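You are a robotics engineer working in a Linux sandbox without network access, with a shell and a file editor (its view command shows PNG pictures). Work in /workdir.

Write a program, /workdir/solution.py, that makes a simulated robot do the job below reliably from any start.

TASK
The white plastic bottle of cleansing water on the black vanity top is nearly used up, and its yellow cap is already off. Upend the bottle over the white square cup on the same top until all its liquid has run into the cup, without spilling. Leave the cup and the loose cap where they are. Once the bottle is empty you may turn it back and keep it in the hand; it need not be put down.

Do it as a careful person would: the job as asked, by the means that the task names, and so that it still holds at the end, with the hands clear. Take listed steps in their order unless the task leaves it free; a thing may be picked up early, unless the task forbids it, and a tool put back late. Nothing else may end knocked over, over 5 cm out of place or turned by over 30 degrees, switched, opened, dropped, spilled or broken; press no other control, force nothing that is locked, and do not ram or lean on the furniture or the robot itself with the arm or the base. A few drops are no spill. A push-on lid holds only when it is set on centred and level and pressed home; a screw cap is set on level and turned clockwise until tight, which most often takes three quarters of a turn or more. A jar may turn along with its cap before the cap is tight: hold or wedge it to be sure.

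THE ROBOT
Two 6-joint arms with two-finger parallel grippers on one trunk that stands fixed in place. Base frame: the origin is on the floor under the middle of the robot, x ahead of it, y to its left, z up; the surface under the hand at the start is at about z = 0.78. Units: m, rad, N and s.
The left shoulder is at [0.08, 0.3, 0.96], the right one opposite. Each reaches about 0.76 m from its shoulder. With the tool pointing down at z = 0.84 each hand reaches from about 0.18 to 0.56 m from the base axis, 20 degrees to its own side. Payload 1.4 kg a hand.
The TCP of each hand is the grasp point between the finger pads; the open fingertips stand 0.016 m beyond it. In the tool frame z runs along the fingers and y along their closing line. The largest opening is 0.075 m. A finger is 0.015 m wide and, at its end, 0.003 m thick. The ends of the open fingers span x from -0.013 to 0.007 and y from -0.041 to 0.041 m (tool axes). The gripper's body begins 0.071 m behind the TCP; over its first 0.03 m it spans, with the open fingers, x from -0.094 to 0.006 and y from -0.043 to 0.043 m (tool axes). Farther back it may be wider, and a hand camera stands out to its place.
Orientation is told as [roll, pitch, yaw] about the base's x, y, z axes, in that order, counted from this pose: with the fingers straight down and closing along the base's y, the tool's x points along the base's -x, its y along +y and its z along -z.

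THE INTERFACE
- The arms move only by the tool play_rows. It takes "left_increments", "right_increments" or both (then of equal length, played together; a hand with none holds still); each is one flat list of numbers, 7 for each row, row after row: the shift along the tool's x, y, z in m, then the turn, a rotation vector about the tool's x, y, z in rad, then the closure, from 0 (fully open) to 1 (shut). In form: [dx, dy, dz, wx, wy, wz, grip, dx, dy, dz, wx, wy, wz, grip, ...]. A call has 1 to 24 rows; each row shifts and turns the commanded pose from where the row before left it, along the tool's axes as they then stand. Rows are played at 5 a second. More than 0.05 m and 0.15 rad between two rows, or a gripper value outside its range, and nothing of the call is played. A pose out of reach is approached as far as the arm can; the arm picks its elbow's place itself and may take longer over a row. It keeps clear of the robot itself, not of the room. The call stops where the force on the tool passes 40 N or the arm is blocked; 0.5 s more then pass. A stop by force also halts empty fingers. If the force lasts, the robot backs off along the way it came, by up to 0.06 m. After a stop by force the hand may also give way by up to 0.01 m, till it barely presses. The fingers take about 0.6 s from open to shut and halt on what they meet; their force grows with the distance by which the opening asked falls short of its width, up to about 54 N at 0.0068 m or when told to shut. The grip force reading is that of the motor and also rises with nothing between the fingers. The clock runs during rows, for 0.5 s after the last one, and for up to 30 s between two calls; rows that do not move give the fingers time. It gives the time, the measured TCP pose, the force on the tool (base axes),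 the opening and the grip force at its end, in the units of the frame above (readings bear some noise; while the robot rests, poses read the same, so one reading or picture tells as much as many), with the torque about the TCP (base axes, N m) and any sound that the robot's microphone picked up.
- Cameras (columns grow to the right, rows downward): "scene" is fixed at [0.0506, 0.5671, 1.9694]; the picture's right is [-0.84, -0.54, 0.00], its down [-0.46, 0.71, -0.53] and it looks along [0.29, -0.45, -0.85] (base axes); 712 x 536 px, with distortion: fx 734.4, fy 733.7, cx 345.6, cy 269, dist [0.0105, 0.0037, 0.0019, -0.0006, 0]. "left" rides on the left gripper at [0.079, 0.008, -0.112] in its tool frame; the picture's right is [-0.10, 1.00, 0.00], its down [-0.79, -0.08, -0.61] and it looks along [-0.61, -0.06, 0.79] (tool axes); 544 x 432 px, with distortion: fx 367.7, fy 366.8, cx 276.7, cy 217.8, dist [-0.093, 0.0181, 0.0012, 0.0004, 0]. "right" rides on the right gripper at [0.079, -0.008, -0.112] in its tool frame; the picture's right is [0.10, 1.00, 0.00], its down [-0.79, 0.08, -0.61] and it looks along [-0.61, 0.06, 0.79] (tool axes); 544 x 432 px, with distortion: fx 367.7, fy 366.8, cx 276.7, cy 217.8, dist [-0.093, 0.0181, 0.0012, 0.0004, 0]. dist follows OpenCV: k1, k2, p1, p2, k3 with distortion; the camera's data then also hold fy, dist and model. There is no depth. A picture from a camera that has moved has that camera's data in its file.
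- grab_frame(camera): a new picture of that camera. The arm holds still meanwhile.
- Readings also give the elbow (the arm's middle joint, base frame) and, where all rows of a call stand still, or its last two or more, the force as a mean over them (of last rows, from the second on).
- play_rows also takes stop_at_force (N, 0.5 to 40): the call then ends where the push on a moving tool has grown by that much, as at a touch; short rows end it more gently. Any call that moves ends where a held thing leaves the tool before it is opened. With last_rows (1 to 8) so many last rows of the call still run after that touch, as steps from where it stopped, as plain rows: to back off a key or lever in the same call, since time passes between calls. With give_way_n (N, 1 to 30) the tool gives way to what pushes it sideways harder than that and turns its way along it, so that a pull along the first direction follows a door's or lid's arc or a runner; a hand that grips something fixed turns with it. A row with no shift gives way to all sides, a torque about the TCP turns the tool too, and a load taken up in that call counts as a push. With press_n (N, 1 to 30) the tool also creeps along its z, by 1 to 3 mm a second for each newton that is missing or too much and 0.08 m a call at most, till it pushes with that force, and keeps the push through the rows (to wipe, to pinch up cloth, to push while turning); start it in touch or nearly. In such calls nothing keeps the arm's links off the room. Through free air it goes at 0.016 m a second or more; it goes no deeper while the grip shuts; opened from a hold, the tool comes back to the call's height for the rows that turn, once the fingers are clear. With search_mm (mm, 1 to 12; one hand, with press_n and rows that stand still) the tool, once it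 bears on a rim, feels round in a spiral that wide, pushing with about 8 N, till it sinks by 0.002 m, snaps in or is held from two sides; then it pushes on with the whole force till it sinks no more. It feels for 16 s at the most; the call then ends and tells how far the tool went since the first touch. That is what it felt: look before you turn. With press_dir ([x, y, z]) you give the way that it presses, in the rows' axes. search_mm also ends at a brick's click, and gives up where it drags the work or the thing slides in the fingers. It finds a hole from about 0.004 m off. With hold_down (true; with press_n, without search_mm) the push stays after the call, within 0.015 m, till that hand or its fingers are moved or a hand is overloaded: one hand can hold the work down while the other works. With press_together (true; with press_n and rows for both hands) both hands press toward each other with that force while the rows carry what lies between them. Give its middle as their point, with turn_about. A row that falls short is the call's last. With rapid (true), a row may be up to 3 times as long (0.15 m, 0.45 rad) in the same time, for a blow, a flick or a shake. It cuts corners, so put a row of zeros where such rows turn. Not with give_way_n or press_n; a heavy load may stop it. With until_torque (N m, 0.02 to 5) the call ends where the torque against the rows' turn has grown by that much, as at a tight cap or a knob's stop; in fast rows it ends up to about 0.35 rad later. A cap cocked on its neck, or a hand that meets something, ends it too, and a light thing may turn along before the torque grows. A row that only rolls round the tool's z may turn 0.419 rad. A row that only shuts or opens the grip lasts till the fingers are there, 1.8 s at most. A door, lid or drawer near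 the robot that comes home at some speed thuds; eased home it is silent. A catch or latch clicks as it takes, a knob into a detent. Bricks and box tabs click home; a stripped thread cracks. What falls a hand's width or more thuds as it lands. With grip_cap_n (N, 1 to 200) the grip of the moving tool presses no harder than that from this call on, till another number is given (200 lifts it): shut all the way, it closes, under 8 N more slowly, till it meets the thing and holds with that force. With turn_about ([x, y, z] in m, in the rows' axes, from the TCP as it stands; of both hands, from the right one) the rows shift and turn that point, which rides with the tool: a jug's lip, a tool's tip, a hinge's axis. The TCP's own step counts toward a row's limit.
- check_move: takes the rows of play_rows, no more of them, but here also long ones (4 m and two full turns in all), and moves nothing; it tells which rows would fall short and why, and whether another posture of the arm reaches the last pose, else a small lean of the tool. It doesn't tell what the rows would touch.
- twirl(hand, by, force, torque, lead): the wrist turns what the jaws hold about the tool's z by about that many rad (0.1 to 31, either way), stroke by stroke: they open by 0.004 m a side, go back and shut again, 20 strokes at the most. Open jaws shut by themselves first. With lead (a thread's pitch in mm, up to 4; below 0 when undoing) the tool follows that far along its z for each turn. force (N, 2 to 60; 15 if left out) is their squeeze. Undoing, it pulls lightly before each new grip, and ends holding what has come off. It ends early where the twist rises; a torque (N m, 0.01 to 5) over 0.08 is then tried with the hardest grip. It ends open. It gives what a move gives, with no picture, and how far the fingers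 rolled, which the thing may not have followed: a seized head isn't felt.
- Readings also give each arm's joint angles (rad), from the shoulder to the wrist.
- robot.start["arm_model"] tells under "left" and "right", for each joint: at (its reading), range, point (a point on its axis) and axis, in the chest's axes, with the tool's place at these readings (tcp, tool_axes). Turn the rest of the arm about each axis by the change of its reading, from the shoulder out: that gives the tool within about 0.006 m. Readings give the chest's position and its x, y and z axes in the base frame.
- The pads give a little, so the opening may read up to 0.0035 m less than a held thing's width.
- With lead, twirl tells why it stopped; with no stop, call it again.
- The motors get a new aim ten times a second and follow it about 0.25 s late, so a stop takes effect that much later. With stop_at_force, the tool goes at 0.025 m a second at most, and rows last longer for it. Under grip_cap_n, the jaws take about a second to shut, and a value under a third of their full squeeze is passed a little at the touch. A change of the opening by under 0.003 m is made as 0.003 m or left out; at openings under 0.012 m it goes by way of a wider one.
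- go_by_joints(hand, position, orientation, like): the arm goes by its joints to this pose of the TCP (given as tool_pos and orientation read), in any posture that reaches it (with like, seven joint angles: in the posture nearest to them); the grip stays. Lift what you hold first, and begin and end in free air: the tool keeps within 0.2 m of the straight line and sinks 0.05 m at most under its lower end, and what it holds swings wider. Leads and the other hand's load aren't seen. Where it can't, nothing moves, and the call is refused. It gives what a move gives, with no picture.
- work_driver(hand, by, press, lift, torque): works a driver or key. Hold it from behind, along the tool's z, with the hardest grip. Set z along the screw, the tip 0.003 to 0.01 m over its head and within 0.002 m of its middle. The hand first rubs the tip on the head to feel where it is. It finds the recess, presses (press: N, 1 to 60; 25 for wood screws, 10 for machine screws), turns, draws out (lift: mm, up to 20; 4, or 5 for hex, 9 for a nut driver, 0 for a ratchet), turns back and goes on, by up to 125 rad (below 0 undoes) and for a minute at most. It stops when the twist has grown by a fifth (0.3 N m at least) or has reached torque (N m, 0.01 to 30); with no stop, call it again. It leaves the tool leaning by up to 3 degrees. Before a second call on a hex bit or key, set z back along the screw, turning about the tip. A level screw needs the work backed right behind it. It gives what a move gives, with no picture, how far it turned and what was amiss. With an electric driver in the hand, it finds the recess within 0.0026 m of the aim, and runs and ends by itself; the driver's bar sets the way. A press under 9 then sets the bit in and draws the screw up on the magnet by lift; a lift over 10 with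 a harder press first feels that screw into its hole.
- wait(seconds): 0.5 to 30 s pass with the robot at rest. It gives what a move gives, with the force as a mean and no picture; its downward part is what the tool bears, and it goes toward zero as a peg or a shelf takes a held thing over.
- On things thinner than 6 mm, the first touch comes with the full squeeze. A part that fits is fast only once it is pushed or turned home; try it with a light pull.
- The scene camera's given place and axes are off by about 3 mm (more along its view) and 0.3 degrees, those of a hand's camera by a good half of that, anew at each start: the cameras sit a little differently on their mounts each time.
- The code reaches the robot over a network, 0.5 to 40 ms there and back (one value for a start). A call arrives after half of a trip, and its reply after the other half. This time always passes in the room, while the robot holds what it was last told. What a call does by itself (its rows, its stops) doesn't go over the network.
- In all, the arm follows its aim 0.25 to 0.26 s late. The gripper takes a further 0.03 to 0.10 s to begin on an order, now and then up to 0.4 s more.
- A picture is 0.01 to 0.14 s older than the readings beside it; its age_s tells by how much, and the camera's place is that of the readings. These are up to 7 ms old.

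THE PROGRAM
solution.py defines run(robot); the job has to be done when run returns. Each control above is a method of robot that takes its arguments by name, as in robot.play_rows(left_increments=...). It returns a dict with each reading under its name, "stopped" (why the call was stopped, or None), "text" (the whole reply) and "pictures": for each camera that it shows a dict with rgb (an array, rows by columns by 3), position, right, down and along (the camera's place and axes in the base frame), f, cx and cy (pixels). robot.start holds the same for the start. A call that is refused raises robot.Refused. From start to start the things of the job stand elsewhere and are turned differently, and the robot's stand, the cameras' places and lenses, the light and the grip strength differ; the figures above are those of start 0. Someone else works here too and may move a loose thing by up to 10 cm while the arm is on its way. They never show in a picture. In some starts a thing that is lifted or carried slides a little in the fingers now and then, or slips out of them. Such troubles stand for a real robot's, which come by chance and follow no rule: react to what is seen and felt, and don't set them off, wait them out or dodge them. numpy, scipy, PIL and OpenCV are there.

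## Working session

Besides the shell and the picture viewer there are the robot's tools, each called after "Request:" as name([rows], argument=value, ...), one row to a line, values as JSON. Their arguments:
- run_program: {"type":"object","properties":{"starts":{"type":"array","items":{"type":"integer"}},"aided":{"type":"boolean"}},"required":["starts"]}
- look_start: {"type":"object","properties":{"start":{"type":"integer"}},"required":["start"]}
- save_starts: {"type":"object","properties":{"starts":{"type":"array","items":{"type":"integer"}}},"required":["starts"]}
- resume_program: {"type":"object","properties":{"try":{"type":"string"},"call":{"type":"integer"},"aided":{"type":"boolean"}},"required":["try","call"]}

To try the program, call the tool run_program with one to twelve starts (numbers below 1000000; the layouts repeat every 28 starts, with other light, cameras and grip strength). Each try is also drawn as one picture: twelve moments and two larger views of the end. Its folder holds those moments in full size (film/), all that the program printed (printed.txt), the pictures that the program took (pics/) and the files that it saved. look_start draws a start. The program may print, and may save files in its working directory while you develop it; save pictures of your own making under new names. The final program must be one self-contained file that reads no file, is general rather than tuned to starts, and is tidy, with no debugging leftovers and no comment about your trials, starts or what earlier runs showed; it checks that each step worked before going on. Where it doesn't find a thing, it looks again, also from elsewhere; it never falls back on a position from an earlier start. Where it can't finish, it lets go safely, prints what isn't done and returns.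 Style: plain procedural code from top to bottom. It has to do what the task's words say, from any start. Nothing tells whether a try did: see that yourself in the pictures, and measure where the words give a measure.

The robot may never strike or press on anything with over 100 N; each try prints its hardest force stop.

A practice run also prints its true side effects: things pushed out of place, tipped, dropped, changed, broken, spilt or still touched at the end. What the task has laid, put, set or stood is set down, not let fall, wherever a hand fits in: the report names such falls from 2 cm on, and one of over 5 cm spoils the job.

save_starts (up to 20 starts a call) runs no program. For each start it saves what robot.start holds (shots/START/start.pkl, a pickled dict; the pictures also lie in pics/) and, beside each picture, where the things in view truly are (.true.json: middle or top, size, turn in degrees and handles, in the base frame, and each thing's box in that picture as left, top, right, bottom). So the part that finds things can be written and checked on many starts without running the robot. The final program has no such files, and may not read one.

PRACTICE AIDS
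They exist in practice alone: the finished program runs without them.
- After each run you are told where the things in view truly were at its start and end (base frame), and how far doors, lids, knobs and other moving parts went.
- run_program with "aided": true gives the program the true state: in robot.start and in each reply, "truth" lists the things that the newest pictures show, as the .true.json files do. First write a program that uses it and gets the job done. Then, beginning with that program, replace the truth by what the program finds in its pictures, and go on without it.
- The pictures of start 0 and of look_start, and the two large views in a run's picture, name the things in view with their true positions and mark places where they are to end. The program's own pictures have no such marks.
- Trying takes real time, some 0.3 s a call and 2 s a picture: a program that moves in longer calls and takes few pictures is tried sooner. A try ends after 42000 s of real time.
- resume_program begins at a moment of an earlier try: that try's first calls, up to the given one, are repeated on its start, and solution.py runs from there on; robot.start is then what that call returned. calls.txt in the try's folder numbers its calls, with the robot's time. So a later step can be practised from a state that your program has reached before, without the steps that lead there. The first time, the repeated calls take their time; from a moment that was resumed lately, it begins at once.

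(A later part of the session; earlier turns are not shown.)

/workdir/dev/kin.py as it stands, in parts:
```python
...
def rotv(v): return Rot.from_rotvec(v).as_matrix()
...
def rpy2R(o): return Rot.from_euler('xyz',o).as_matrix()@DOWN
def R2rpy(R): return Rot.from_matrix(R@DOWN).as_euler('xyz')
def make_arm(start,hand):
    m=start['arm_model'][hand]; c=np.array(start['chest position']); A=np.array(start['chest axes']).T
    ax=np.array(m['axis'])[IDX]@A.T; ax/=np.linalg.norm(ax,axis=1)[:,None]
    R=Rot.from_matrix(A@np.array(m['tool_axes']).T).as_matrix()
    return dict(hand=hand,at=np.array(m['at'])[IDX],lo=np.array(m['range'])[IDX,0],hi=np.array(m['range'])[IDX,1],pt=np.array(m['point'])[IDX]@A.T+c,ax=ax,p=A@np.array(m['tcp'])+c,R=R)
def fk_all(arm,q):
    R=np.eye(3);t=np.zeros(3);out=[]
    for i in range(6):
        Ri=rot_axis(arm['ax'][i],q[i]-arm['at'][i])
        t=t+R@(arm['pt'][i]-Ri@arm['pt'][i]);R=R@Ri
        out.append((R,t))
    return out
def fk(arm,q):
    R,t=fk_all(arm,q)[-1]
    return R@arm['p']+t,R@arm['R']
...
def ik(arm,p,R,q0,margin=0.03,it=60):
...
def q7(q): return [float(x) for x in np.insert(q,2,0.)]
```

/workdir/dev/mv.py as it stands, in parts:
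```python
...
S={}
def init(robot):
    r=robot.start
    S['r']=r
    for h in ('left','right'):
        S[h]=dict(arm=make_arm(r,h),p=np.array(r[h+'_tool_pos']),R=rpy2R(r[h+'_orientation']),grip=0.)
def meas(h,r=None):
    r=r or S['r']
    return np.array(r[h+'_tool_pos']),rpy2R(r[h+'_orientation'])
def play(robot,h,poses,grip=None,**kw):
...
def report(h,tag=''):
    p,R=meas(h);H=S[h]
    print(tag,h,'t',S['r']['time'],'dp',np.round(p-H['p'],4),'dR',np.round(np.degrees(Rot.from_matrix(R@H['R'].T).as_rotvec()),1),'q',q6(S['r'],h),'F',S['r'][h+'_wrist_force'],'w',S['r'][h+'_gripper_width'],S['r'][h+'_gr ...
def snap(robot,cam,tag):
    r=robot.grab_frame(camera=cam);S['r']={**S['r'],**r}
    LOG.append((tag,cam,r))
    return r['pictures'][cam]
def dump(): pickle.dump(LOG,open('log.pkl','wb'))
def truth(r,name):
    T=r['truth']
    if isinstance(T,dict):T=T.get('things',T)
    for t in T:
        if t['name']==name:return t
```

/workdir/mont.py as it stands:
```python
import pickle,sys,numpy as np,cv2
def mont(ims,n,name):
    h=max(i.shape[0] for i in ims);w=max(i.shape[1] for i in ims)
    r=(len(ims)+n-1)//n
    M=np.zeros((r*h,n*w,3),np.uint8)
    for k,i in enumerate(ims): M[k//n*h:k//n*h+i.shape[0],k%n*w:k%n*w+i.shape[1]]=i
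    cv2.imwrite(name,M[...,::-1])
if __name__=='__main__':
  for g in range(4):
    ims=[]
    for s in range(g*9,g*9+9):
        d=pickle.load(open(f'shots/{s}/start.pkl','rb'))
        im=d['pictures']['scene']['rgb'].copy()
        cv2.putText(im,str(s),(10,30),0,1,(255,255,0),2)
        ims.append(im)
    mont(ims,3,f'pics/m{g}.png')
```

```bash
cd /workdir; ls runs/003_start0 runs/003_start0/pics; head -c 2500 runs/003_start0/printed.txt; python3 -c "
import pickle,cv2,numpy as np
from mont import mont
L=pickle.load(open('runs/003_start0/log.pkl','rb'))
mont([r['pictures'][c]['rgb'] for t,c,r in L if t in('look0','look1','look2')],3,'pics/z.png')
print(L[0][2]['truth'])
"
```

```text
runs/003_start0:
calls.txt
film
film.png
log.pkl
pics
printed.txt
solution.py

runs/003_start0/pics:
000_left.json
000_left.png
000_right.json
000_right.png
000_scene.json
000_scene.png
002_right.json
002_right.png
005_right.json
005_right.png
009_right.json
009_right.png
012_right.json
012_right.png
016_left.json
016_left.png
019_left.json
019_left.png
022_left.json
022_left.png
026_left.json
026_left.png
028_scene.json
028_scene.png
[{'name': 'micellar water bottle', 'centre': [0.531, -0.07, 0.846], 'size': [0.048, 0.048, 0.133], 'yaw': -112.0, 'tilt': 0, 'foot_top_z': [0.78, 0.913]}, {'name': 'square cup', 'centre': [0.473, 0.081, 0.826], 'size': [0.072, 0.068, 0.092], 'yaw': -72.0, 'tilt': 0, 'foot_top_z': [0.78, 0.872]}, {'name': 'wide vanity drawer', 'centre': [0.522, -0.307, 0.682], 'handles': [[0.357, -0.306, 0.702]], 'moves': 'slides', 'axis': [-1.0, 0.0, 0.0], 'now': 0.024, 'shut_open': [0.0, 0.281]}, {'name': 'blush palette lid', 'centre': [0.454, -0.225, 0.662], 'handles': [[0.417, -0.229, 0.662]], 'moves': 'tur
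 right t 2.5 dp [ 0.0011 -0.0002  0.0001] dR [ 0.6  0.  -0.4] q [0.599 0.208 1.312 1.269 1.562 0.003] F [-1.4, -1.6, -1.9] w 0.0749 0.1
time: 2.5
left_tool_pos: [0.4005, 0.2972, 0.9002]
left_orientation: [-0.007, -0.005, -0.01]
left_wrist_force: [-0.4, 0.6, -0.2]
left_ft_torque: [0.01, -0.01, -0.02]
left_gripper_width: 0.0749
left_gripper_force: 0.0
left_joint angles: [0.005, 0.459, 0.0, 1.574, 1.101, 1.564, -0.005]
left_elbow: [0.197, 0.2991, 1.1971]
right_tool_pos: [0.355, -0.0971, 1.0501]
right_orientation: [0.009, -0.354, 0.595]
right_wrist_force: [-1.4, -1.6, -1.9]
right_ft_torque: [0.07, 0.02, 0.0]
right_gripper_width: 0.0749
right_gripper_force: 0.1
right_joint angles: [0.599, 0.208, 0.0, 1.312, 1.269, 1.562, 0.003]
right_elbow: [0.1209, -0.2579, 1.218]
right joints allow a turn about the tool's z of: [2.094, -2.094]
chest position: [0.0001, 0.0, 0.9599]
chest axes: [[1.0, 0.0, 0.0], [0.0, 1.0, 0.0], [0.0, 0.0, 1.0]] dict_keys(['stopped', 'text', 'time', 'left_tool_pos', 'left_orientation', 'left_wrist_force', 'left_ft_torque', 'left_gripper_width', 'left_gripper_force', 'left_joint angles', 'left_elbow', 'right_tool_pos', 'right_orientation', 'right_wrist_force', 'right_ft_torque', 'right_gripper_width', 'right_gripper_force', 'right_joint angles', 'right_elbow', "right joints allow a turn about the tool's z of", 'chest position', 'chest axes', 'truth', 'pictures']) dict_keys([])
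again right t 3.4 dp [ 0.0013 -0.0005  0.0001] dR [ 0.5 -0.  -0.3] q [0.599 0.208 1.312 1.269 1.564 0.002] F [-2.3, -1.0, -1.5] w 0.0749 0.1
 right t 4.5 dp [0.0009 0.0003 0.0008] dR [-0.2  0.2 -0.2] q [ 0.606 -0.295  1.862  0.969  1.573  0.002] F [1.7, 1.3, 2.8] w 0.0749 0.1
again right t 5.4 dp [0.0008 0.0002 0.0009] dR [-0.2  0.3 -0.2] q [ 0.604 -0.295  1.862  0.97   1.573  0.002] F [2.2, 0.1, 2.2] w 0.0749 0.0
 right t 6.6 dp [0.0004 0.0002 0.0039] dR [ 0.  -0.4 -0. ] q [ 0.607 -[{'name': 'micellar water bottle', 'centre': [0.531, -0.07, 0.846], 'size': [0.048, 0.048, 0.133], 'yaw': -112.0, 'tilt': 0, 'foot_top_z': [0.78, 0.913]}, {'name': 'square cup', 'centre': [0.473, 0.081, 0.826], 'size': [0.072, 0.068, 0.092], 'yaw': -72.0, 'tilt': 0, 'foot_top_z': [0.78, 0.872]}, {'name': 'top vanity drawer', 'centre': [0.542, 0.032, 0.653], 'handles': [[0.379, 0.032, 0.674]], 'moves': 'slides', 'axis': [-1.0, 0.0, 0.0], 'now': 0.0, 'shut_open': [0.0, 0.281]}, {'name': 'blush palette lid', 'centre': [0.454, -0.225, 0.662], 'handles': [[0.417, -0.229, 0.662]], 'moves': 'turns', 'axis': [-0.1, 0.99, 0.0], 'pivot': [0.491, -0.221, 0.658], 'now': -0.0, 'shut_open': [0.0, 130.0]}, {'name': 'foundation cap', 'centre': [0.792, 0.158, 0.911], 'size': [0.025, 0.025, 0.03], 'yaw': -90.0, 'tilt': 0, 'foot_top_z': [0.896, 0.926]}, {'name': 'foundation bottle', 'centre': [0.792, 0.158, 0.862], 'size': [0.041, 0.041, 0.104], 'yaw': -90.0, 'tilt': 0, 'foot_top_z': [0.81, 0.914]}, {'name': 'lid', 'centre': [0.69, -0.04, 0.789], 'size': [0.028, 0.028, 0.018], 'yaw': -90.0, 'tilt': 0, 'foot_top_z': [0.78, 0.798]}, {'name': 'concealer tube cap', 'centre': [0.796, 0.106, 0.913], 'size': [0.014, 0.014, 0.05], 'yaw': -90.0, 'tilt': 32, 'foot_top_z': [0.888, 0.938]}, {'name': 'water jug', 'centre':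 [0.51, 0.71, 0.83], 'size': [0.115, 0.075, 0.1], 'yaw': -70.0, 'tilt': 0, 'foot_top_z': [0.78, 0.88], 'handles': [[0.528, 0.66, 0.844]]}, {'name': 'wide vanity drawer', 'centre': [0.522, -0.307, 0.682], 'handles': [[0.357, -0.306, 0.702]], 'moves': 'slides', 'axis': [-1.0, 0.0, 0.0], 'now': 0.024, 'shut_open': [0.0, 0.281]}]
```

View /workdir/pics/z.png

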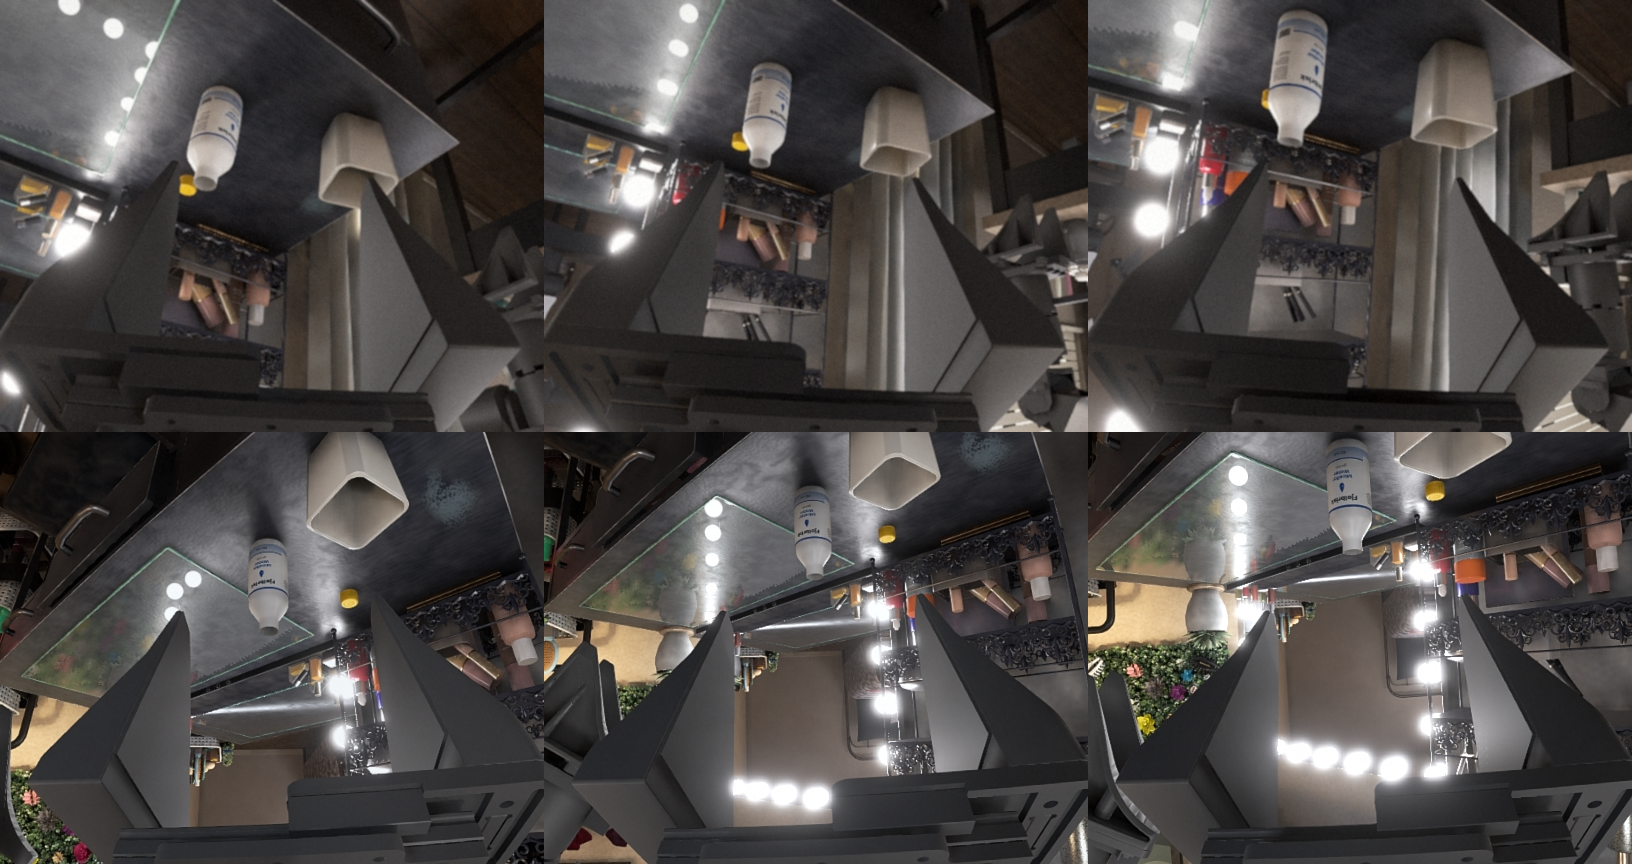

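```bash
cd /workdir/dev; cat > vis0.py <<'E'
import numpy as np,cv2
def project(cam,P):
    d=np.asarray(P)-cam['position']
    z=d@cam['along'];x=d@cam['right']/z;y=d@cam['down']/z
    k1,k2,p1,p2,k3=cam['dist'];r=x*x+y*y;k=1+r*(k1+r*(k2+r*k3))
    return np.stack([cam['cx']+cam['f']*(x*k+2*p1*x*y+p2*(r+2*x*x)),cam['cy']+cam['fy']*(y*k+p1*(r+2*y*y)+2*p2*x*y)],-1)
PROF=[(0,.021),(.004,.024),(.097,.024),(.118,.011),(.133,.011)]
def draw_b(im,cam,b,k=1,col=(0,255,0)):
    t=np.linspace(0,2*np.pi,40)
    for z,r in PROF:
        P=np.c_[b[0]+r*np.cos(t),b[1]+r*np.sin(t),0*t+.78+z]
        cv2.polylines(im,[np.int32(((project(cam,P)+.5)*k-.5)*16)],True,col,1,cv2.LINE_AA,4)
def draw_c(im,cam,c,yaw,k=1,col=(0,255,0)):
    R=np.array([[np.cos(yaw),-np.sin(yaw)],[np.sin(yaw),np.cos(yaw)]])
    for z,s in [(0,.8),(.092,1)]:
        q=np.array([[1,1],[1,-1],[-1,-1],[-1,1]])*[.036,.034]*s
        P=np.c_[q@R.T+c[:2],np.full(4,.78+z)]
        cv2.polylines(im,[np.int32(((project(cam,P)+.5)*k-.5)*16)],True,col,1,cv2.LINE_AA,4)
E
cat > t2.py <<'E'
import sys;sys.path.append('..')
from vis0 import *
import pickle
from mont import mont
L=pickle.load(open('../runs/003_start0/log.pkl','rb'))
ims=[]
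for t,c,r in L:
    if t in('look0','look1','look2'):
        cam=r['pictures'][c];im=cam['rgb'].copy()
        draw_b(im,cam,[.531,-.07]);draw_c(im,cam,np.array([.473,.081]),np.radians(-72));ims.append(im[:260])
mont(ims,3,'../pics/z.png')
E
python3 t2.py
```

```text
(no output)
```

View /workdir/pics/z.png

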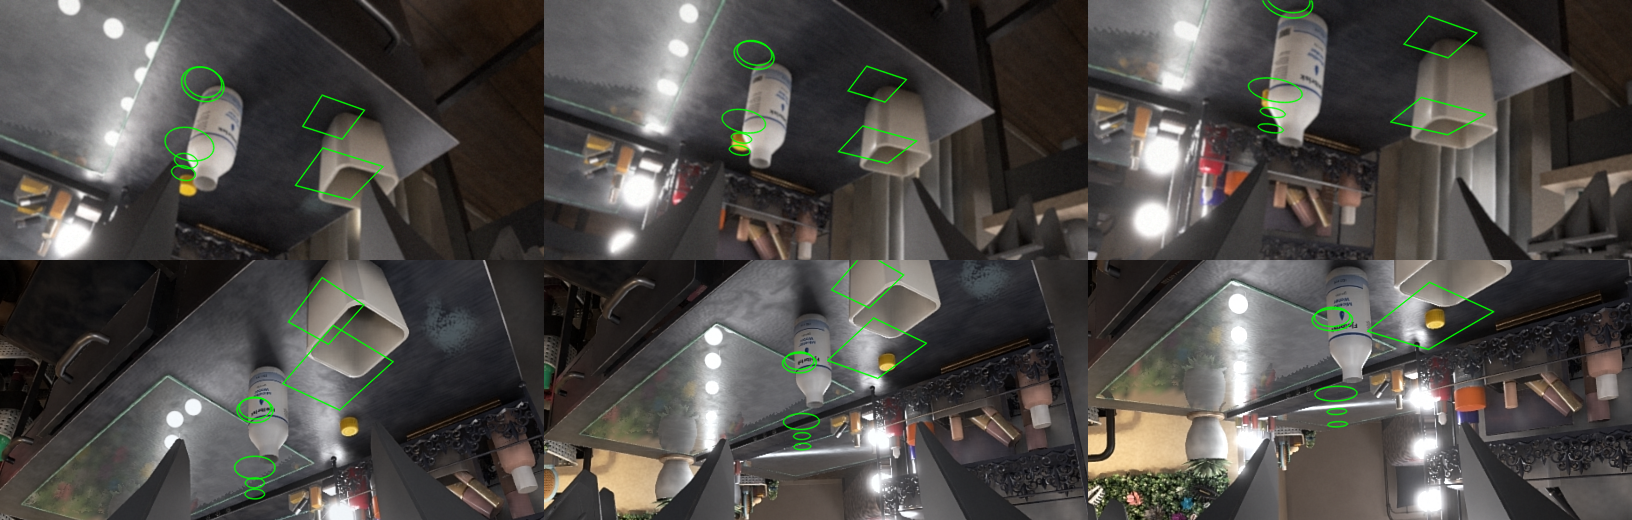

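```bash
cd /workdir/dev; cat > e2.py <<'E'
def run(robot):
    init(robot)
    cam=robot.start['pictures']['scene'];C=cam['position']
    h='left';A=S[h]['arm']
    try:
        p=C+cam['along']*0.42+cam['right']*-0.03
        print(p)
        v=cam['along']
        z=-cam['right']
        for k,roll in enumerate([0,1.5708,-1.5708]):
            y=-v;x=np.cross(y,z);R=np.c_[x,y,z]@rotv([0,0,roll])
            q,e=ik(A,p,R,A['at']);print(q,e)
            if e>0.002:continue
            try:
                S['r']=robot.go_by_joints(hand=h,position=[float(x) for x in p],orientation=[float(x) for x in R2rpy(R)],like=q7(q))
            except robot.Refused as e:
                print('ref',e);continue
            S[h]['p'],S[h]['R']=p,R
            report(h)
            play(robot,h,[(p,R)]*4,grip=0.36);report(h)
            snap(robot,'scene',f'g{k}')
    finally: dump()
E
cat kin.py mv.py e2.py > ../solution.py
```

```text
(no output)
```

Request:
run_program(starts=[9])

```text
start 9: the program ran to its end; ended at 5 s after 6 calls; force stops 0; side effects: none; picture: runs/004_start9/film.png
truly, at the start (base frame, m): micellar water bottle middle [0.546, -0.082, 0.846], turned 179.0 degrees; square cup middle [0.628, 0.134, 0.826], turned -156.0 degrees; blush palette lid middle [0.504, -0.225, 0.662], turned to -0.0 degrees (shut 0.0, open 130.0); contour palette lid middle [0.513, -0.375, 0.662], turned to -0.0 degrees (shut 0.0, open 130.0); wide vanity drawer middle [0.572, -0.307, 0.682], slid to 0.024 (shut 0.0, open 0.281); glass plate middle [0.657, -0.459, 0.782], turned -88.0 degrees; top vanity drawer middle [0.592, 0.032, 0.653], slid to 0.0 (shut 0.0, open 0.281); lid middle [0.74, -0.04, 0.789], turned -90.0 degrees
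truly, at the end (base frame, m): micellar water bottle middle [0.546, -0.082, 0.846], turned 179.0 degrees; square cup middle [0.628, 0.134, 0.826], turned -156.0 degrees; blush palette lid middle [0.504, -0.225, 0.662], turned to -0.0 degrees (shut 0.0, open 130.0); contour palette lid middle [0.513, -0.375, 0.662], turned to -0.0 degrees (shut 0.0, open 130.0); wide vanity drawer middle [0.572, -0.307, 0.682], slid to 0.024 (shut 0.0, open 0.281); glass plate middle [0.657, -0.459, 0.782], turned -88.0 degrees; black perfume bottle middle [0.833, 0.112, 1.177], turned -90.0 degrees; eye pencil cap middle [0.848, 0.092, 1.073], turned -90.0 degrees; lid middle [0.74, -0.04, 0.789], turned -90.0 degrees; top vanity drawer middle [0.592, 0.032, 0.653], slid to 0.0 (shut 0.0, open 0.281)
truly, parts that move: blush palette lid turns from 0 (shut) to 130 (open) degrees: -0 at the start, -0 to -0 on the way, -0 at the end; contour palette lid turns from 0 (shut) to 130 (open) degrees: -0 at the start, -0 to -0 on the way, -0 at the end; wide vanity drawer slides from 0 (shut) to 281 (open) mm: 24 at the start, 24 to 24 on the way, 24 at the end; top vanity drawer slides from 0 (shut) to 281 (open) mm: 0 at the start, 0 to 0 on the way, 0 at the end
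[0.521215 0.32611  1.245598]
[ 0.01663098 -0.16632578  1.7416098  -0.00441783  1.60418553 -0.69855532] 5.314557226261886e-07
 left t 1.2 dp [-0.0024  0.0004  0.0148] dR [-0.2 -2.2 -0.3] q [ 0.012 -0.175  1.724 -0.016  1.597 -0.695] F [-1.9, 1.4, -0.5] w 0.075 0.0
 left t 2.7 dp [-0.0002  0.0006  0.0043] dR [-0.2 -0.5 -0.2] q [ 0.012 -0.166  1.731 -0.002  1.595 -0.695] F [2.3, 0.7, 2.2] w 0.048 0.0
[ 0.03851042 -0.19204117  2.01309851 -0.25013411  1.6260373  -2.02949   ] 0.04911575296287668
[-0.19157159 -0.15454801  1.75371489 -0.02827213  1.39600451  0.87224851] 1.2540808510305854e-06
 left t 4.0 dp [-0.0017 -0.0014  0.004 ] dR [ 0.6 -0.3  0.2] q [-0.185 -0.161  1.747 -0.019  1.407  0.864] F [-0.9, -0.9, 0.8] w 0.048 0.1
 left t 5.4 dp [-0.0016 -0.0014  0.004 ] dR [ 0.6 -0.3  0.3] q [-0.185 -0.161  1.747 -0.019  1.408  0.862] F [0.1, -0.6, 1.4] w 0.048 0.1
```

```bash
cd /workdir/dev; cat > t3.py <<'E'
import sys;sys.path.append('..')
from vis0 import *
from kin import *
import pickle
from mont import mont
L=pickle.load(open('../runs/004_start9/log.pkl','rb'))
ims=[]
for (t,c,r),ax in zip(L,[0,1]):
    cam=r['pictures'][c];im=(255*(cam['rgb']/255.)**0.5).astype(np.uint8);k=1.5
    im=cv2.resize(im,None,fx=k,fy=k,interpolation=cv2.INTER_CUBIC)
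    p=np.array(r['left_tool_pos']);R=rpy2R(r['left_orientation'])
    for u in np.arange(-.16,.101,.02):
        for z in np.arange(-.24,.021,.02):
            q=np.zeros(3);q[ax]=u;q[2]=z
            if ax==1:q[0]=-0.0
            uv=project(cam,p+R@q)*k
            cv2.circle(im,np.int32(uv),2,(255,0,0) if abs(u)<1e-6 or abs(z)<1e-6 else (0,255,0),-1)
    ims.append(im[:,250:])
mont(ims,2,'../pics/z.png')
E
python3 t3.py
```

```text
Traceback (most recent call last):
  File "/workdir/dev/t3.py", line 11, in <module>
    p=np.array(r['left_tool_pos']);R=rpy2R(r['left_orientation'])
               ~^^^^^^^^^^^^^^^^^
KeyError: 'left_tool_pos'
```

View /workdir/pics/z.png

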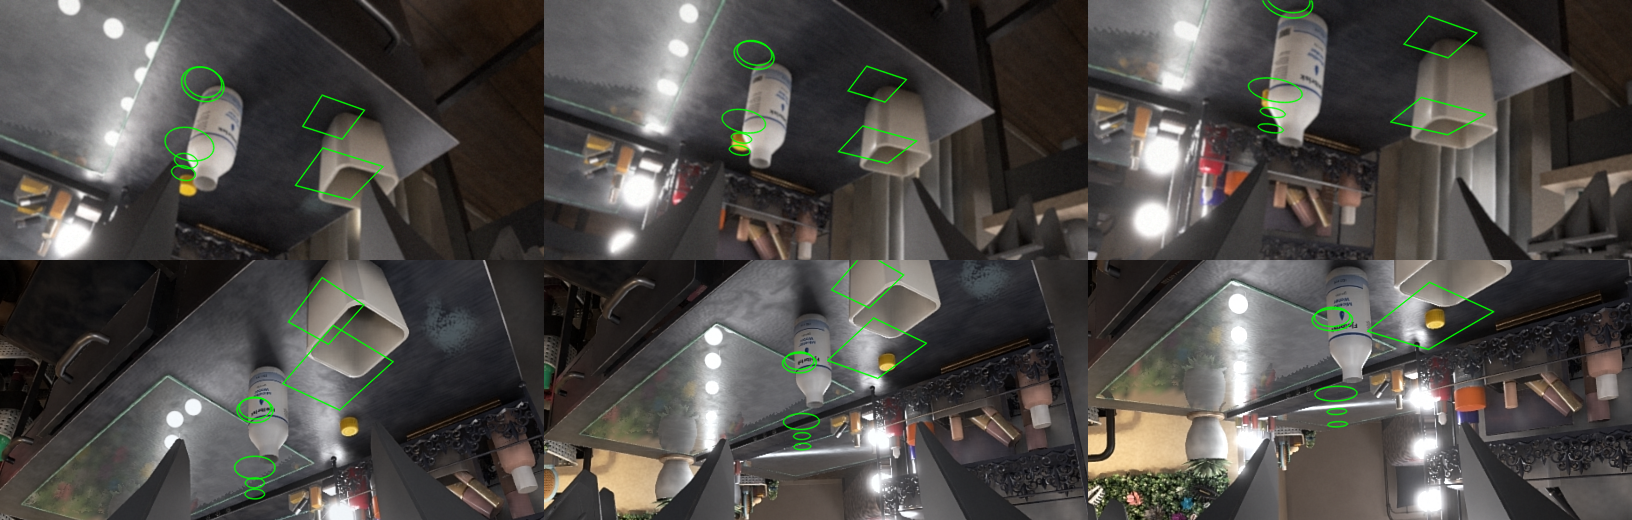

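```bash
cd /workdir/dev; sed -i 's/LOG.append((tag,cam,r))/LOG.append((tag,cam,S["r"]))/' mv.py; python3 - <<'E'
s=open('t3.py').read()
s=s.replace("p=np.array(r['left_tool_pos']);R=rpy2R(r['left_orientation'])","print(r.keys());p,R=fk(make_arm(pickle.load(open('../shots/9/start.pkl','rb')),'left'),[[0.012,-0.166,1.731,-0.002,1.595,-0.695],[-0.185,-0.161,1.747,-0.019,1.408,0.862]][ax])")
open('t3.py','w').write(s)
E
python3 t3.py
```

```text
dict_keys(['stopped', 'text', 'taken', 'pictures'])
dict_keys(['stopped', 'text', 'taken', 'pictures'])
```

View /workdir/pics/z.png

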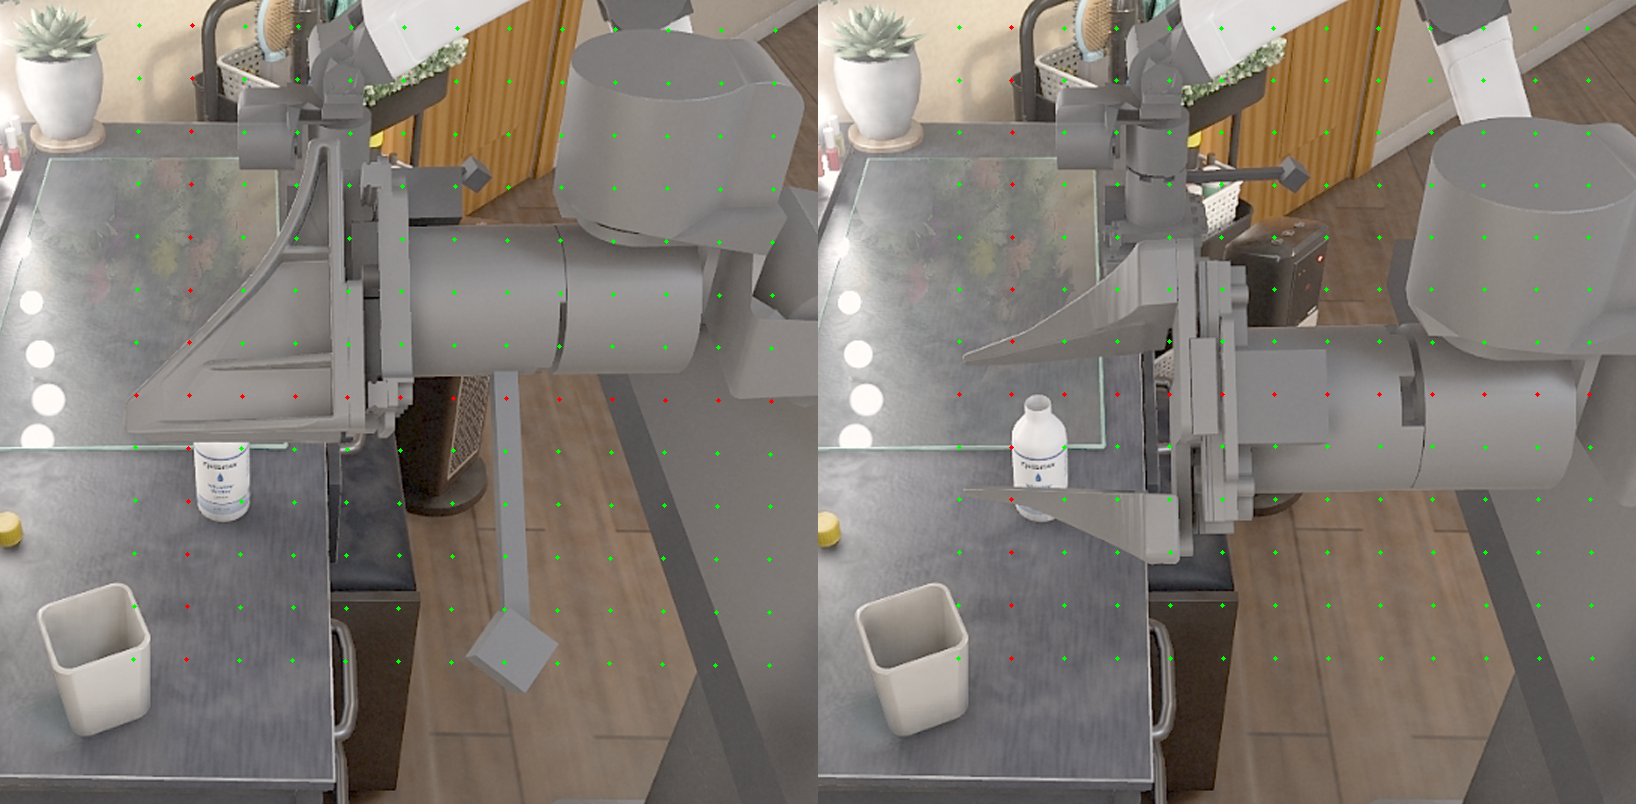

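```bash
cd /workdir/dev; cat > t4.py <<'E'
from kin import *
import pickle
from scipy.optimize import minimize
d=pickle.load(open('../shots/0/start.pkl','rb'))
A=make_arm(d,'right')
rng=np.random.default_rng(0)
def ev(q,a,h):
    F=fk_all(A,q);p,R=fk(A,q)
    b=R@np.array([-np.cos(a),0,-np.sin(a)])
    m=p+b*(0.133-h)
    j4=F[3][0]@A['pt'][3]+F[3][1]
    mot=F[3][0]@(A['pt'][4]+A['ax'][4]*-0.04)+F[3][1]
    br=[p+R@np.array([-.094,y,z]) for y in(-.05,.05) for z in (-.047,-.08)]
    return b,m,j4,mot,np.array(br),p,R
for a in (10,15,20):
  for r in (0.45,0.5,0.55,0.6,0.65,0.7):
    out=[]
    for sg in (1,-1):
      best=None
      for k in range(6):
        q0=np.array([0.3,0.8,1.5,rng.uniform(-1,.5),1.57+sg*rng.uniform(0.3,1.3),2.0])
        ar=np.radians(a);tg=np.array([0.06+r,-0.3])
        cons=[dict(type='eq',fun=lambda q:ev(q,ar,.085)[1][:2]-tg),
              dict(type='ineq',fun=lambda q:np.r_[ev(q,ar,.085)[2][2]-.83,ev(q,ar,.085)[4][:,2]-.884,0.955-ev(q,ar,.085)[1][2]])]
        lo=A['lo']+.05;hi=A['hi']-.05;lo[2]=0.55
        if sg>0:lo[4]=1.57
        else:hi[4]=1.57
        s=minimize(lambda q:ev(q,ar,.085)[0][2],q0,bounds=list(zip(lo,hi)),constraints=cons,method='SLSQP')
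        if s.success and (best is None or s.fun<best.fun):best=s
      if best is not None: out.append(f"tilt {np.degrees(np.arccos(best.fun)):.0f} mz {ev(best.x,ar,.085)[1][2]:.3f} q {np.round(best.x,2)}")
    print(a,r,' | '.join(out))
E
python3 t4.py
```

```text
10 0.45 tilt 128 mz 0.955 q [ 0.36  0.77  2.05 -1.49  3.06  2.01] | tilt 166 mz 0.950 q [-0.36  0.63  1.78  0.29  0.08  2.01]
10 0.5 tilt 136 mz 0.955 q [ 0.32  0.93  1.75 -1.49  3.06  2.01] | tilt 166 mz 0.930 q [-0.32  0.84  1.48  0.37  0.08  2.01]
10 0.55 tilt 146 mz 0.955 q [ 0.29  1.14  1.36 -1.49  3.06  2.01] | tilt 166 mz 0.929 q [-0.29  1.06  1.07  0.56  0.08  2.01]
10 0.6 tilt 168 mz 0.955 q [ 0.27  1.57  0.55 -1.49  3.02  2.01] | tilt 163 mz 0.936 q [-0.27  1.32  0.55  0.65  0.08  2.01]
10 0.65 tilt 127 mz 0.955 q [ 0.24  1.47  0.55 -0.66  2.94  2.01] | tilt 143 mz 0.938 q [-0.22  1.29  0.55  0.4   0.4   2.01]
10 0.7 tilt 121 mz 0.955 q [ 0.19  1.46  0.55 -0.55  2.56  2.01] | tilt 128 mz 0.939 q [-0.17  1.31  0.55  0.15  0.72  2.01]
15 0.45 tilt 128 mz 0.955 q [ 0.35  0.77  2.04 -1.49  3.06  2.01] | tilt 161 mz 0.955 q [-0.35  0.62  1.77  0.3   0.08  2.01]
15 0.5 tilt 134 mz 0.955 q [ 0.31  0.93  1.74 -1.46  3.06  2.01] | tilt 161 mz 0.930 q [-0.31  0.85  1.47  0.37  0.08  2.01]
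15 0.55 tilt 134 mz 0.955 q [ 0.28  1.08  1.42 -1.28  3.06  2.01] | tilt 161 mz 0.953 q [-0.28  1.03  1.03  0.63  0.08  2.01]
15 0.6 tilt 134 mz 0.955 q [ 0.26  1.28  0.98 -1.05  3.06  2.01] | tilt 158 mz 0.938 q [-0.26  1.32  0.55  0.63  0.08  2.01]
15 0.65 tilt 125 mz 0.955 q [ 0.23  1.47  0.55 -0.63  2.93  2.01] | tilt 139 mz 0.941 q [-0.22  1.3   0.55  0.36  0.39  2.01]
15 0.7 tilt 120 mz 0.955 q [ 0.18  1.46  0.55 -0.54  2.54  2.01] | tilt 124 mz 0.942 q [-0.16  1.32  0.55  0.1   0.72  2.01]
20 0.45 tilt 127 mz 0.955 q [ 0.34  0.78  2.04 -1.49  3.06  2.01] | tilt 156 mz 0.955 q [-0.34  0.63  1.76  0.29  0.08  2.01]
20 0.5 tilt 127 mz 0.955 q [ 0.3   0.9   1.76 -1.34  3.06  2.01] | tilt 156 mz 0.932 q [-0.3   0.85  1.47  0.37  0.08  2.01]
20 0.55 tilt 127 mz 0.955 q [ 0.28  1.05  1.44 -1.17  3.06  2.01] | tilt 156 mz 0.932 q [-0.27  1.07  1.05  0.57  0.08  2.01]
20 0.6 tilt 127 mz 0.955 q [ 0.25  1.25  1.01 -0.94  3.06  2.01] | tilt 153 mz 0.941 q [-0.25  1.32  0.55  0.61  0.08  2.01]
20 0.65 tilt 123 mz 0.955 q [ 0.23  1.46  0.55 -0.6   2.93  2.01] | tilt 134 mz 0.944 q [-0.21  1.3   0.55  0.32  0.39  2.01]
20 0.7 tilt 119 mz 0.955 q [ 0.18  1.46  0.55 -0.53  2.52  2.01] | tilt 121 mz 0.945 q [-0.16  1.33  0.55  0.05  0.73  2.01]
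```

```bash
cd /workdir/dev; cat >> mv.py <<'E'
def cam_in_tool(r,h):
    cam=r['pictures'][h];p,R=meas(h,r)
    return R.T@(cam['position']-p),R.T@np.c_[cam['right'],cam['down'],cam['along']]
def jpath(h,q0,q1,dp=0.04,dr=0.13):
    A=S[h]['arm'];n=2
    while True:
        P=[fk(A,q0+(q1-q0)*k/n) for k in range(n+1)]
        if all(np.linalg.norm(a[0]-b[0])<dp and Rot.from_matrix(a[1].T@b[1]).magnitude()<dr for a,b in zip(P,P[1:])):return P[1:]
        n+=1
E
cat > e3.py <<'E'
def run(robot):
    init(robot)
    b=np.array(truth(robot.start,'micellar water bottle')['centre']);c=np.array(truth(robot.start,'square cup')['centre'])
    rng=np.random.default_rng(1)
    try:
      for h in ('right','left'):
        A=S[h]['arm'];cp,cR=cam_in_tool(robot.start,h);q=A['at'].copy()
        q1,_=ik(A,S[h]['p']+[-.05,0,.15],S[h]['R'],q);play(robot,h,jpath(h,q,q1));q=q1;home=q.copy()
        Q=[];tries=0
        while len(Q)<22 and tries<400000:
            tries+=1
            qq=rng.uniform([-.3,-.6,.7,-1,.15,-2],[1.2,1.2,2.4,1.45,3,2])
            F=fk_all(A,qq);p,R=fk(A,qq);C=p+R@cp;CR=R@cR
            if not(0.98<p[2]<1.2 and C[2]>0.97 and p[0]<.6 and C[0]<.6 and abs(p[1]-A['pt'][0][1]*.45)<.22):continue
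            w=F[4][0]@A['pt'][5]+F[4][1]
            if w[2]<1.0 or w[0]>.55 or w[1]*np.sign(A['pt'][0][1])<-.08:continue
            ok=True
            for o in (b,c):
                v=CR.T@(o-C)
                if not(0.18<v[2]<.45 and abs(v[0]/v[2])<.5 and -.4<v[1]/v[2]<-.12):ok=False
            if ok:Q.append(qq)
        print(tries,len(Q))
        while Q:
            k=int(np.argmin([np.abs(x-q).sum() for x in Q]));q1=Q.pop(k)
            P=jpath(h,q,q1)
            if min(min(p[2],(p+R@cp)[2]) for p,R in P)<.96:continue
            play(robot,h,P+[P[-1]]*2);q=q1;report(h)
            if S['r']['stopped']:return
            snap(robot,h,'v')
        play(robot,h,jpath(h,q,home))
      snap(robot,'scene','end')
    finally: dump()
E
cat kin.py mv.py e3.py > ../solution.py
```

```text
(no output)
```

Request:
run_program(starts=[0,25], aided=true)

```text
start 0: the program ran to its end; ended at 109 s after 94 calls; force stops 0; side effects: none; picture: runs/005_start0/film.png
truly, at the start (base frame, m): micellar water bottle middle [0.531, -0.07, 0.846], turned -112.0 degrees; square cup middle [0.473, 0.081, 0.826], turned -72.0 degrees; wide vanity drawer middle [0.522, -0.307, 0.682], slid to 0.024 (shut 0.0, open 0.281); blush palette lid middle [0.454, -0.225, 0.662], turned to -0.0 degrees (shut 0.0, open 130.0); contour palette lid middle [0.463, -0.375, 0.662], turned to -0.0 degrees (shut 0.0, open 130.0); glass plate middle [0.607, -0.459, 0.782], turned -88.0 degrees; top vanity drawer middle [0.542, 0.032, 0.653], slid to 0.0 (shut 0.0, open 0.281); lid middle [0.69, -0.04, 0.789], turned -90.0 degrees; foundation cap middle [0.792, 0.158, 0.911], turned -90.0 degrees; foundation bottle middle [0.792, 0.158, 0.862], turned -90.0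 degrees; mirror colour key middle [0.797, -0.42, 0.789], slid to -0.0 (shut 0.0, open 0.002); wedge perfume bottle middle [0.817, -0.232, 0.822], turned -90.0 degrees; cuticle oil cap middle [0.816, -0.191, 0.864], turned -90.0 degrees; cuticle oil bottle middle [0.816, -0.191, 0.834], turned -90.0 degrees; concealer tube cap middle [0.796, 0.106, 0.913], turned -90.0 degrees; serum cap middle [0.79, -0.089, 0.906], turned -90.0 degrees
truly, at the end (base frame, m): micellar water bottle middle [0.531, -0.07, 0.846], turned -112.0 degrees; square cup middle [0.473, 0.081, 0.826], turned -72.0 degrees; wide vanity drawer middle [0.522, -0.307, 0.682], slid to 0.024 (shut 0.0, open 0.281); glass plate middle [0.607, -0.459, 0.782], turned -88.0 degrees; blush palette lid middle [0.454, -0.225, 0.662], turned to -0.0 degrees (shut 0.0, open 130.0); contour palette lid middle [0.463, -0.375, 0.662], turned to -0.0 degrees (shut 0.0, open 130.0)
truly, parts that move: wide vanity drawer slides from 0 (shut) to 281 (open) mm: 24 at the start, 24 to 24 on the way, 24 at the end; blush palette lid turns from 0 (shut) to 130 (open) degrees: -0 at the start, -0 to -0 on the way, -0 at the end; contour palette lid turns from 0 (shut) to 130 (open) degrees: -0 at the start, -0 to -0 on the way, -0 at the end; top vanity drawer slides from 0 (shut) to 281 (open) mm: 0 at the start, 0 to 0 on the way, 0 at the end; mirror colour key slides from 0 (shut) to 2 (open) mm: -0 at the start, -0 to -0 on the way, -0 at the end; trinket box lid turns from 0 (shut) to 95 (open) degrees: -0 at the start, -0 to -0 on the way, -0 at the end
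eft t 68.5 dp [ 0.0002  0.0006 -0.0056] dR [ 0.1  0.3 -0.2] q [0.087 0.012 1.901 0.84  0.997 0.665] F [0.3, 0.8, -2.4] w 0.0749 0.1
 left t 69.8 dp [ 0.0037 -0.0013  0.    ] dR [-0.2 -0.4 -0.2] q [ 0.106 -0.021  1.936  0.979  1.066  0.71 ] F [3.0, 1.2, 0.6] w 0.0749 0.1
 left t 72.1 dp [-0.0008 -0.0001  0.0016] dR [ 0.9 -0.6 -0.2] q [-0.159  0.012  2.018  0.78   0.562  1.173] F [-0.6, -0.3, 0.3] w 0.0749 0.0
 left t 73.7 dp [0.001  0.0004 0.0019] dR [ 0.8 -0.2  0.3] q [-0.171  0.161  2.108  0.452  0.419  1.04 ] F [0.1, -0.8, 2.1] w 0.0749 0.1
 left t 76.6 dp [ 0.0019 -0.0016  0.0025] dR [-0.6 -0.1  0. ] q [ 0.616 -0.44   2.37   0.38   1.501  0.925] F [2.4, 0.1, 0.8] w 0.0749 0.0
 left t 78.2 dp [-0.0009 -0.0003 -0.0009] dR [-0.1  0.   0.1] q [ 0.874 -0.065  1.911  0.634  1.751  0.81 ] F [-1.8, 3.9, -2.5] w 0.0749 0.0
 left t 79.7 dp [ 0.001  -0.0022 -0.0052] dR [ 0.4  0.3 -0.4] q [ 0.703 -0.154  1.778  1.063  1.765  0.93 ] F [0.0, -1.1, -1.7] w 0.0749 0.0
 left t 81.0 dp [-0.0011 -0.0015 -0.0007] dR [ 0.1 -0.1 -0.5] q [ 0.691 -0.044  1.662  1.15   1.775  1.173] F [-2.0, 0.8, -1.1] w 0.0749 0.1
 left t 83.2 dp [-0.0041  0.0022 -0.0018] dR [0.5 0.3 0.3] q [0.609 0.147 1.492 1.121 1.639 0.36 ] F [-4.1, 1.7, -2.2] w 0.0749 0.0
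 left t 85.7 dp [-0.0001 -0.0009  0.0012] dR [-0.7  0.  -0.4] q [1.15  0.284 1.552 1.229 2.351 1.609] F [-0.6, 2.4, -1.2] w 0.0749 0.1
 left t 91.8 dp [-0.001  -0.0011 -0.0046] dR [ 0.8 -0.1 -0.1] q [ 1.093  0.288  1.471  1.26   2.332 -1.379] F [-0.3, -0.8, -0.8] w 0.0749 0.1
 left t 93.3 dp [ 0.0015 -0.0007 -0.0033] dR [ 0.6  0.2 -0.2] q [ 1.096  0.145  1.826  0.944  2.325 -1.133] F [2.9, -3.0, 1.8] w 0.0749 0.0
 left t 95.3 dp [-0.0003 -0.0015 -0.0053] dR [ 0.9 -0.   0.3] q [ 0.981  0.094  1.613  1.065  2.101 -1.834] F [-0.1, -0.1, -1.8] w 0.0749 0.0
 left t 96.8 dp [-0.0013  0.0004  0.0016] dR [ 0.3 -0.5 -0.4] q [ 0.855  0.382  1.143  1.316  1.96  -1.646] F [-3.4, 4.1, -3.1] w 0.0749 0.1
 left t 99.5 dp [0.0001 0.002  0.0043] dR [ 0.4 -0.4  0.6] q [ 0.065  0.532  1.197  1.07   0.799 -1.82 ] F [0.5, -1.2, 0.7] w 0.0749 0.0
 left t 101.5 dp [ 0.0005  0.0006 -0.0004] dR [-0.1  0.5  0. ] q [ 0.278  0.094  1.841  0.559  1.04  -1.99 ] F [4.0, -0.9, 1.4] w 0.0749 0.1
 left t 103.0 dp [0.0003 0.0008 0.0009] dR [ 0.2  0.1 -0.1] q [ 0.468 -0.084  2.135  0.37   1.463 -1.712] F [3.0, -0.3, 1.7] w 0.0749 0.0
 left t 104.6 dp [ 0.0002 -0.0013  0.0016] dR [ 0.1  0.3 -0.2] q [ 0.73  -0.396  2.29   0.295  1.752 -1.775] F [2.3, -0.8, 1.5] w 0.0749 0.1

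start 25: the program ran to its end; ended at 102 s after 90 calls; force stops 0; side effects: none; picture: runs/005_start25/film.png
truly, at the start (base frame, m): micellar water bottle middle [0.478, -0.071, 0.846], turned 109.0 degrees; square cup middle [0.438, 0.047, 0.826], turned -124.0 degrees; wide vanity drawer middle [0.522, -0.307, 0.682], slid to 0.024 (shut 0.0, open 0.281); blush palette lid middle [0.454, -0.225, 0.662], turned to -0.0 degrees (shut 0.0, open 130.0); contour palette lid middle [0.463, -0.375, 0.662], turned to -0.0 degrees (shut 0.0, open 130.0); glass plate middle [0.607, -0.459, 0.782], turned -88.0 degrees; top vanity drawer middle [0.542, 0.032, 0.653], slid to 0.0 (shut 0.0, open 0.281); lid middle [0.69, -0.04, 0.789], turned -90.0 degrees; foundation bottle middle [0.792, 0.158, 0.862], turned -90.0 degrees; water jug middle [0.51, 0.71, 0.83], turned -70.0 degrees; end vanity drawer middle [0.548, -0.674, 0.682], slid to 0.0 (shut 0.0, open 0.281)
truly, at the end (base frame, m): micellar water bottle middle [0.478, -0.071, 0.846], turned 109.0 degrees; square cup middle [0.438, 0.047, 0.826], turned -124.0 degrees; wide vanity drawer middle [0.522, -0.307, 0.682], slid to 0.024 (shut 0.0, open 0.281); glass plate middle [0.607, -0.459, 0.782], turned -88.0 degrees; blush palette lid middle [0.454, -0.225, 0.662], turned to -0.0 degrees (shut 0.0, open 130.0); contour palette lid middle [0.463, -0.375, 0.662], turned to -0.0 degrees (shut 0.0, open 130.0)
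truly, parts that move: wide vanity drawer slides from 0 (shut) to 281 (open) mm: 24 at the start, 24 to 24 on the way, 24 at the end; blush palette lid turns from 0 (shut) to 130 (open) degrees: -0 at the start, -0 to -0 on the way, -0 at the end; contour palette lid turns from 0 (shut) to 130 (open) degrees: -0 at the start, -0 to -0 on the way, -0 at the end; top vanity drawer slides from 0 (shut) to 281 (open) mm: 0 at the start, 0 to 0 on the way, 0 at the end; end vanity drawer slides from 0 (shut) to 281 (open) mm: 0 at the start, 0 to 0 on the way, 0 at the end; trinket box lid turns from 0 (shut) to 95 (open) degrees: -0 at the start, -0 to -0 on the way, -0 at the end
left t 63.8 dp [-0.0007 -0.0001  0.0038] dR [-0.2 -0.7  0.2] q [0.571 0.312 1.45  0.915 1.333 0.906] F [-0.6, -0.2, 1.9] w 0.0749 0.0
 left t 65.6 dp [ 0.0025 -0.002  -0.0006] dR [-0.6 -0.4 -0.2] q [ 0.812 -0.145  1.71   1.028  1.691  0.958] F [2.4, -1.3, 2.5] w 0.0749 0.0
 left t 67.1 dp [-0.0027  0.0002 -0.0005] dR [0.3 0.2 0.1] q [ 0.66  -0.335  1.981  0.935  1.616  0.447] F [-0.7, -0.7, -0.6] w 0.0749 0.0
 left t 68.7 dp [-0.0001  0.0005  0.0002] dR [0.2 0.1 0.3] q [ 0.716 -0.442  2.21   0.665  1.48   0.264] F [1.9, -1.6, 1.4] w 0.0749 0.1
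 left t 70.2 dp [0.0002 0.0013 0.0013] dR [ 0.1  0.2 -0.2] q [ 0.857 -0.443  2.236  0.527  1.614  0.607] F [2.2, 0.8, 2.4] w 0.0749 0.0
 left t 72.7 dp [ 0.0003  0.0001 -0.0022] dR [ 0.2 -0.4 -0.3] q [ 0.344 -0.288  2.197  0.791  1.21   0.941] F [-2.0, -0.8, -2.2] w 0.0749 0.0
 left t 74.3 dp [-0.0037  0.001  -0.003 ] dR [ 0.7 -0.  -0.2] q [0.312 0.024 1.88  0.775 1.093 1.253] F [-3.7, -0.2, -1.4] w 0.0749 0.2
 left t 80.9 dp [-0.0003  0.0003 -0.0071] dR [0.6 0.9 0.1] q [ 0.764  0.017  1.726  0.686  1.689 -1.564] F [0.5, 0.3, -2.3] w 0.0749 0.0
 left t 82.3 dp [-0.0009 -0.0015  0.0009] dR [-0.4 -0.2 -0.6] q [ 0.707  0.031  1.545  0.866  1.716 -1.529] F [-2.1, 3.0, -2.8] w 0.0749 0.1
 left t 83.6 dp [-0.0005  0.0001  0.0056] dR [-0.4  0.  -0.5] q [ 0.845  0.063  1.695  0.813  1.834 -1.442] F [0.4, -0.6, 2.0] w 0.0749 0.1
 left t 85.3 dp [ 0.0025 -0.0007  0.0002] dR [-0.3  0.   0.5] q [ 0.867 -0.147  1.82   1.04   1.845 -1.817] F [1.4, -1.3, 0.5] w 0.0749 0.0
 left t 86.9 dp [ 0.0023 -0.0017 -0.0011] dR [ 0.3  0.6 -0.1] q [ 1.03  -0.215  2.227  0.599  2.161 -1.559] F [2.7, -2.3, 1.7] w 0.0749 0.1
 left t 88.4 dp [ 0.0007 -0.0003  0.0017] dR [-0.9  0.3  0.2] q [ 1.134 -0.003  2.255  0.201  2.244 -1.773] F [0.6, 0.8, 2.0] w 0.0749 0.0
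 left t 90.9 dp [ 0.0025 -0.0018  0.0004] dR [ 0.3 -0.4  0.1] q [ 0.354 -0.257  2.328  0.215  1.15  -1.614] F [3.6, -0.6, 1.0] w 0.0749 0.0
 left t 92.7 dp [ 0.0002 -0.0006 -0.0046] dR [ 0.4  0.2 -0.3] q [ 0.552 -0.382  2.307  0.33   1.525 -1.134] F [1.0, 0.8, -2.9] w 0.0749 0.1
 left t 94.8 dp [-0.0007  0.0005  0.0006] dR [-0.5  0.1 -0.3] q [ 1.047  0.281  1.274  1.389  2.058 -0.749] F [-1.1, 4.7, -2.9] w 0.0749 0.1
 left t 96.3 dp [-0.0027  0.0005  0.0008] dR [-0.3  0.4 -0.3] q [ 1.016  0.501  0.958  1.321  2.135 -1.176] F [-0.8, 2.7, -1.6] w 0.0749 0.0
 left t 98.5 dp [ 0.0018  0.0009 -0.0089] dR [0.7 0.6 0.3] q [ 0.326  0.52   0.939  1.246  1.211 -1.705] F [2.6, -1.1, 0.6] w 0.0749 0.1
```

```bash
cd /workdir; python3 -c "
import pickle,cv2,numpy as np
from mont import mont
L=pickle.load(open('runs/005_start25/log.pkl','rb'))+pickle.load(open('runs/005_start0/log.pkl','rb'))
print(len(L))
mont([r['pictures'][c]['rgb'][:300] for t,c,r in L[::7] if c!='scene'][:12],3,'pics/z.png')
"
```

```text
88
```

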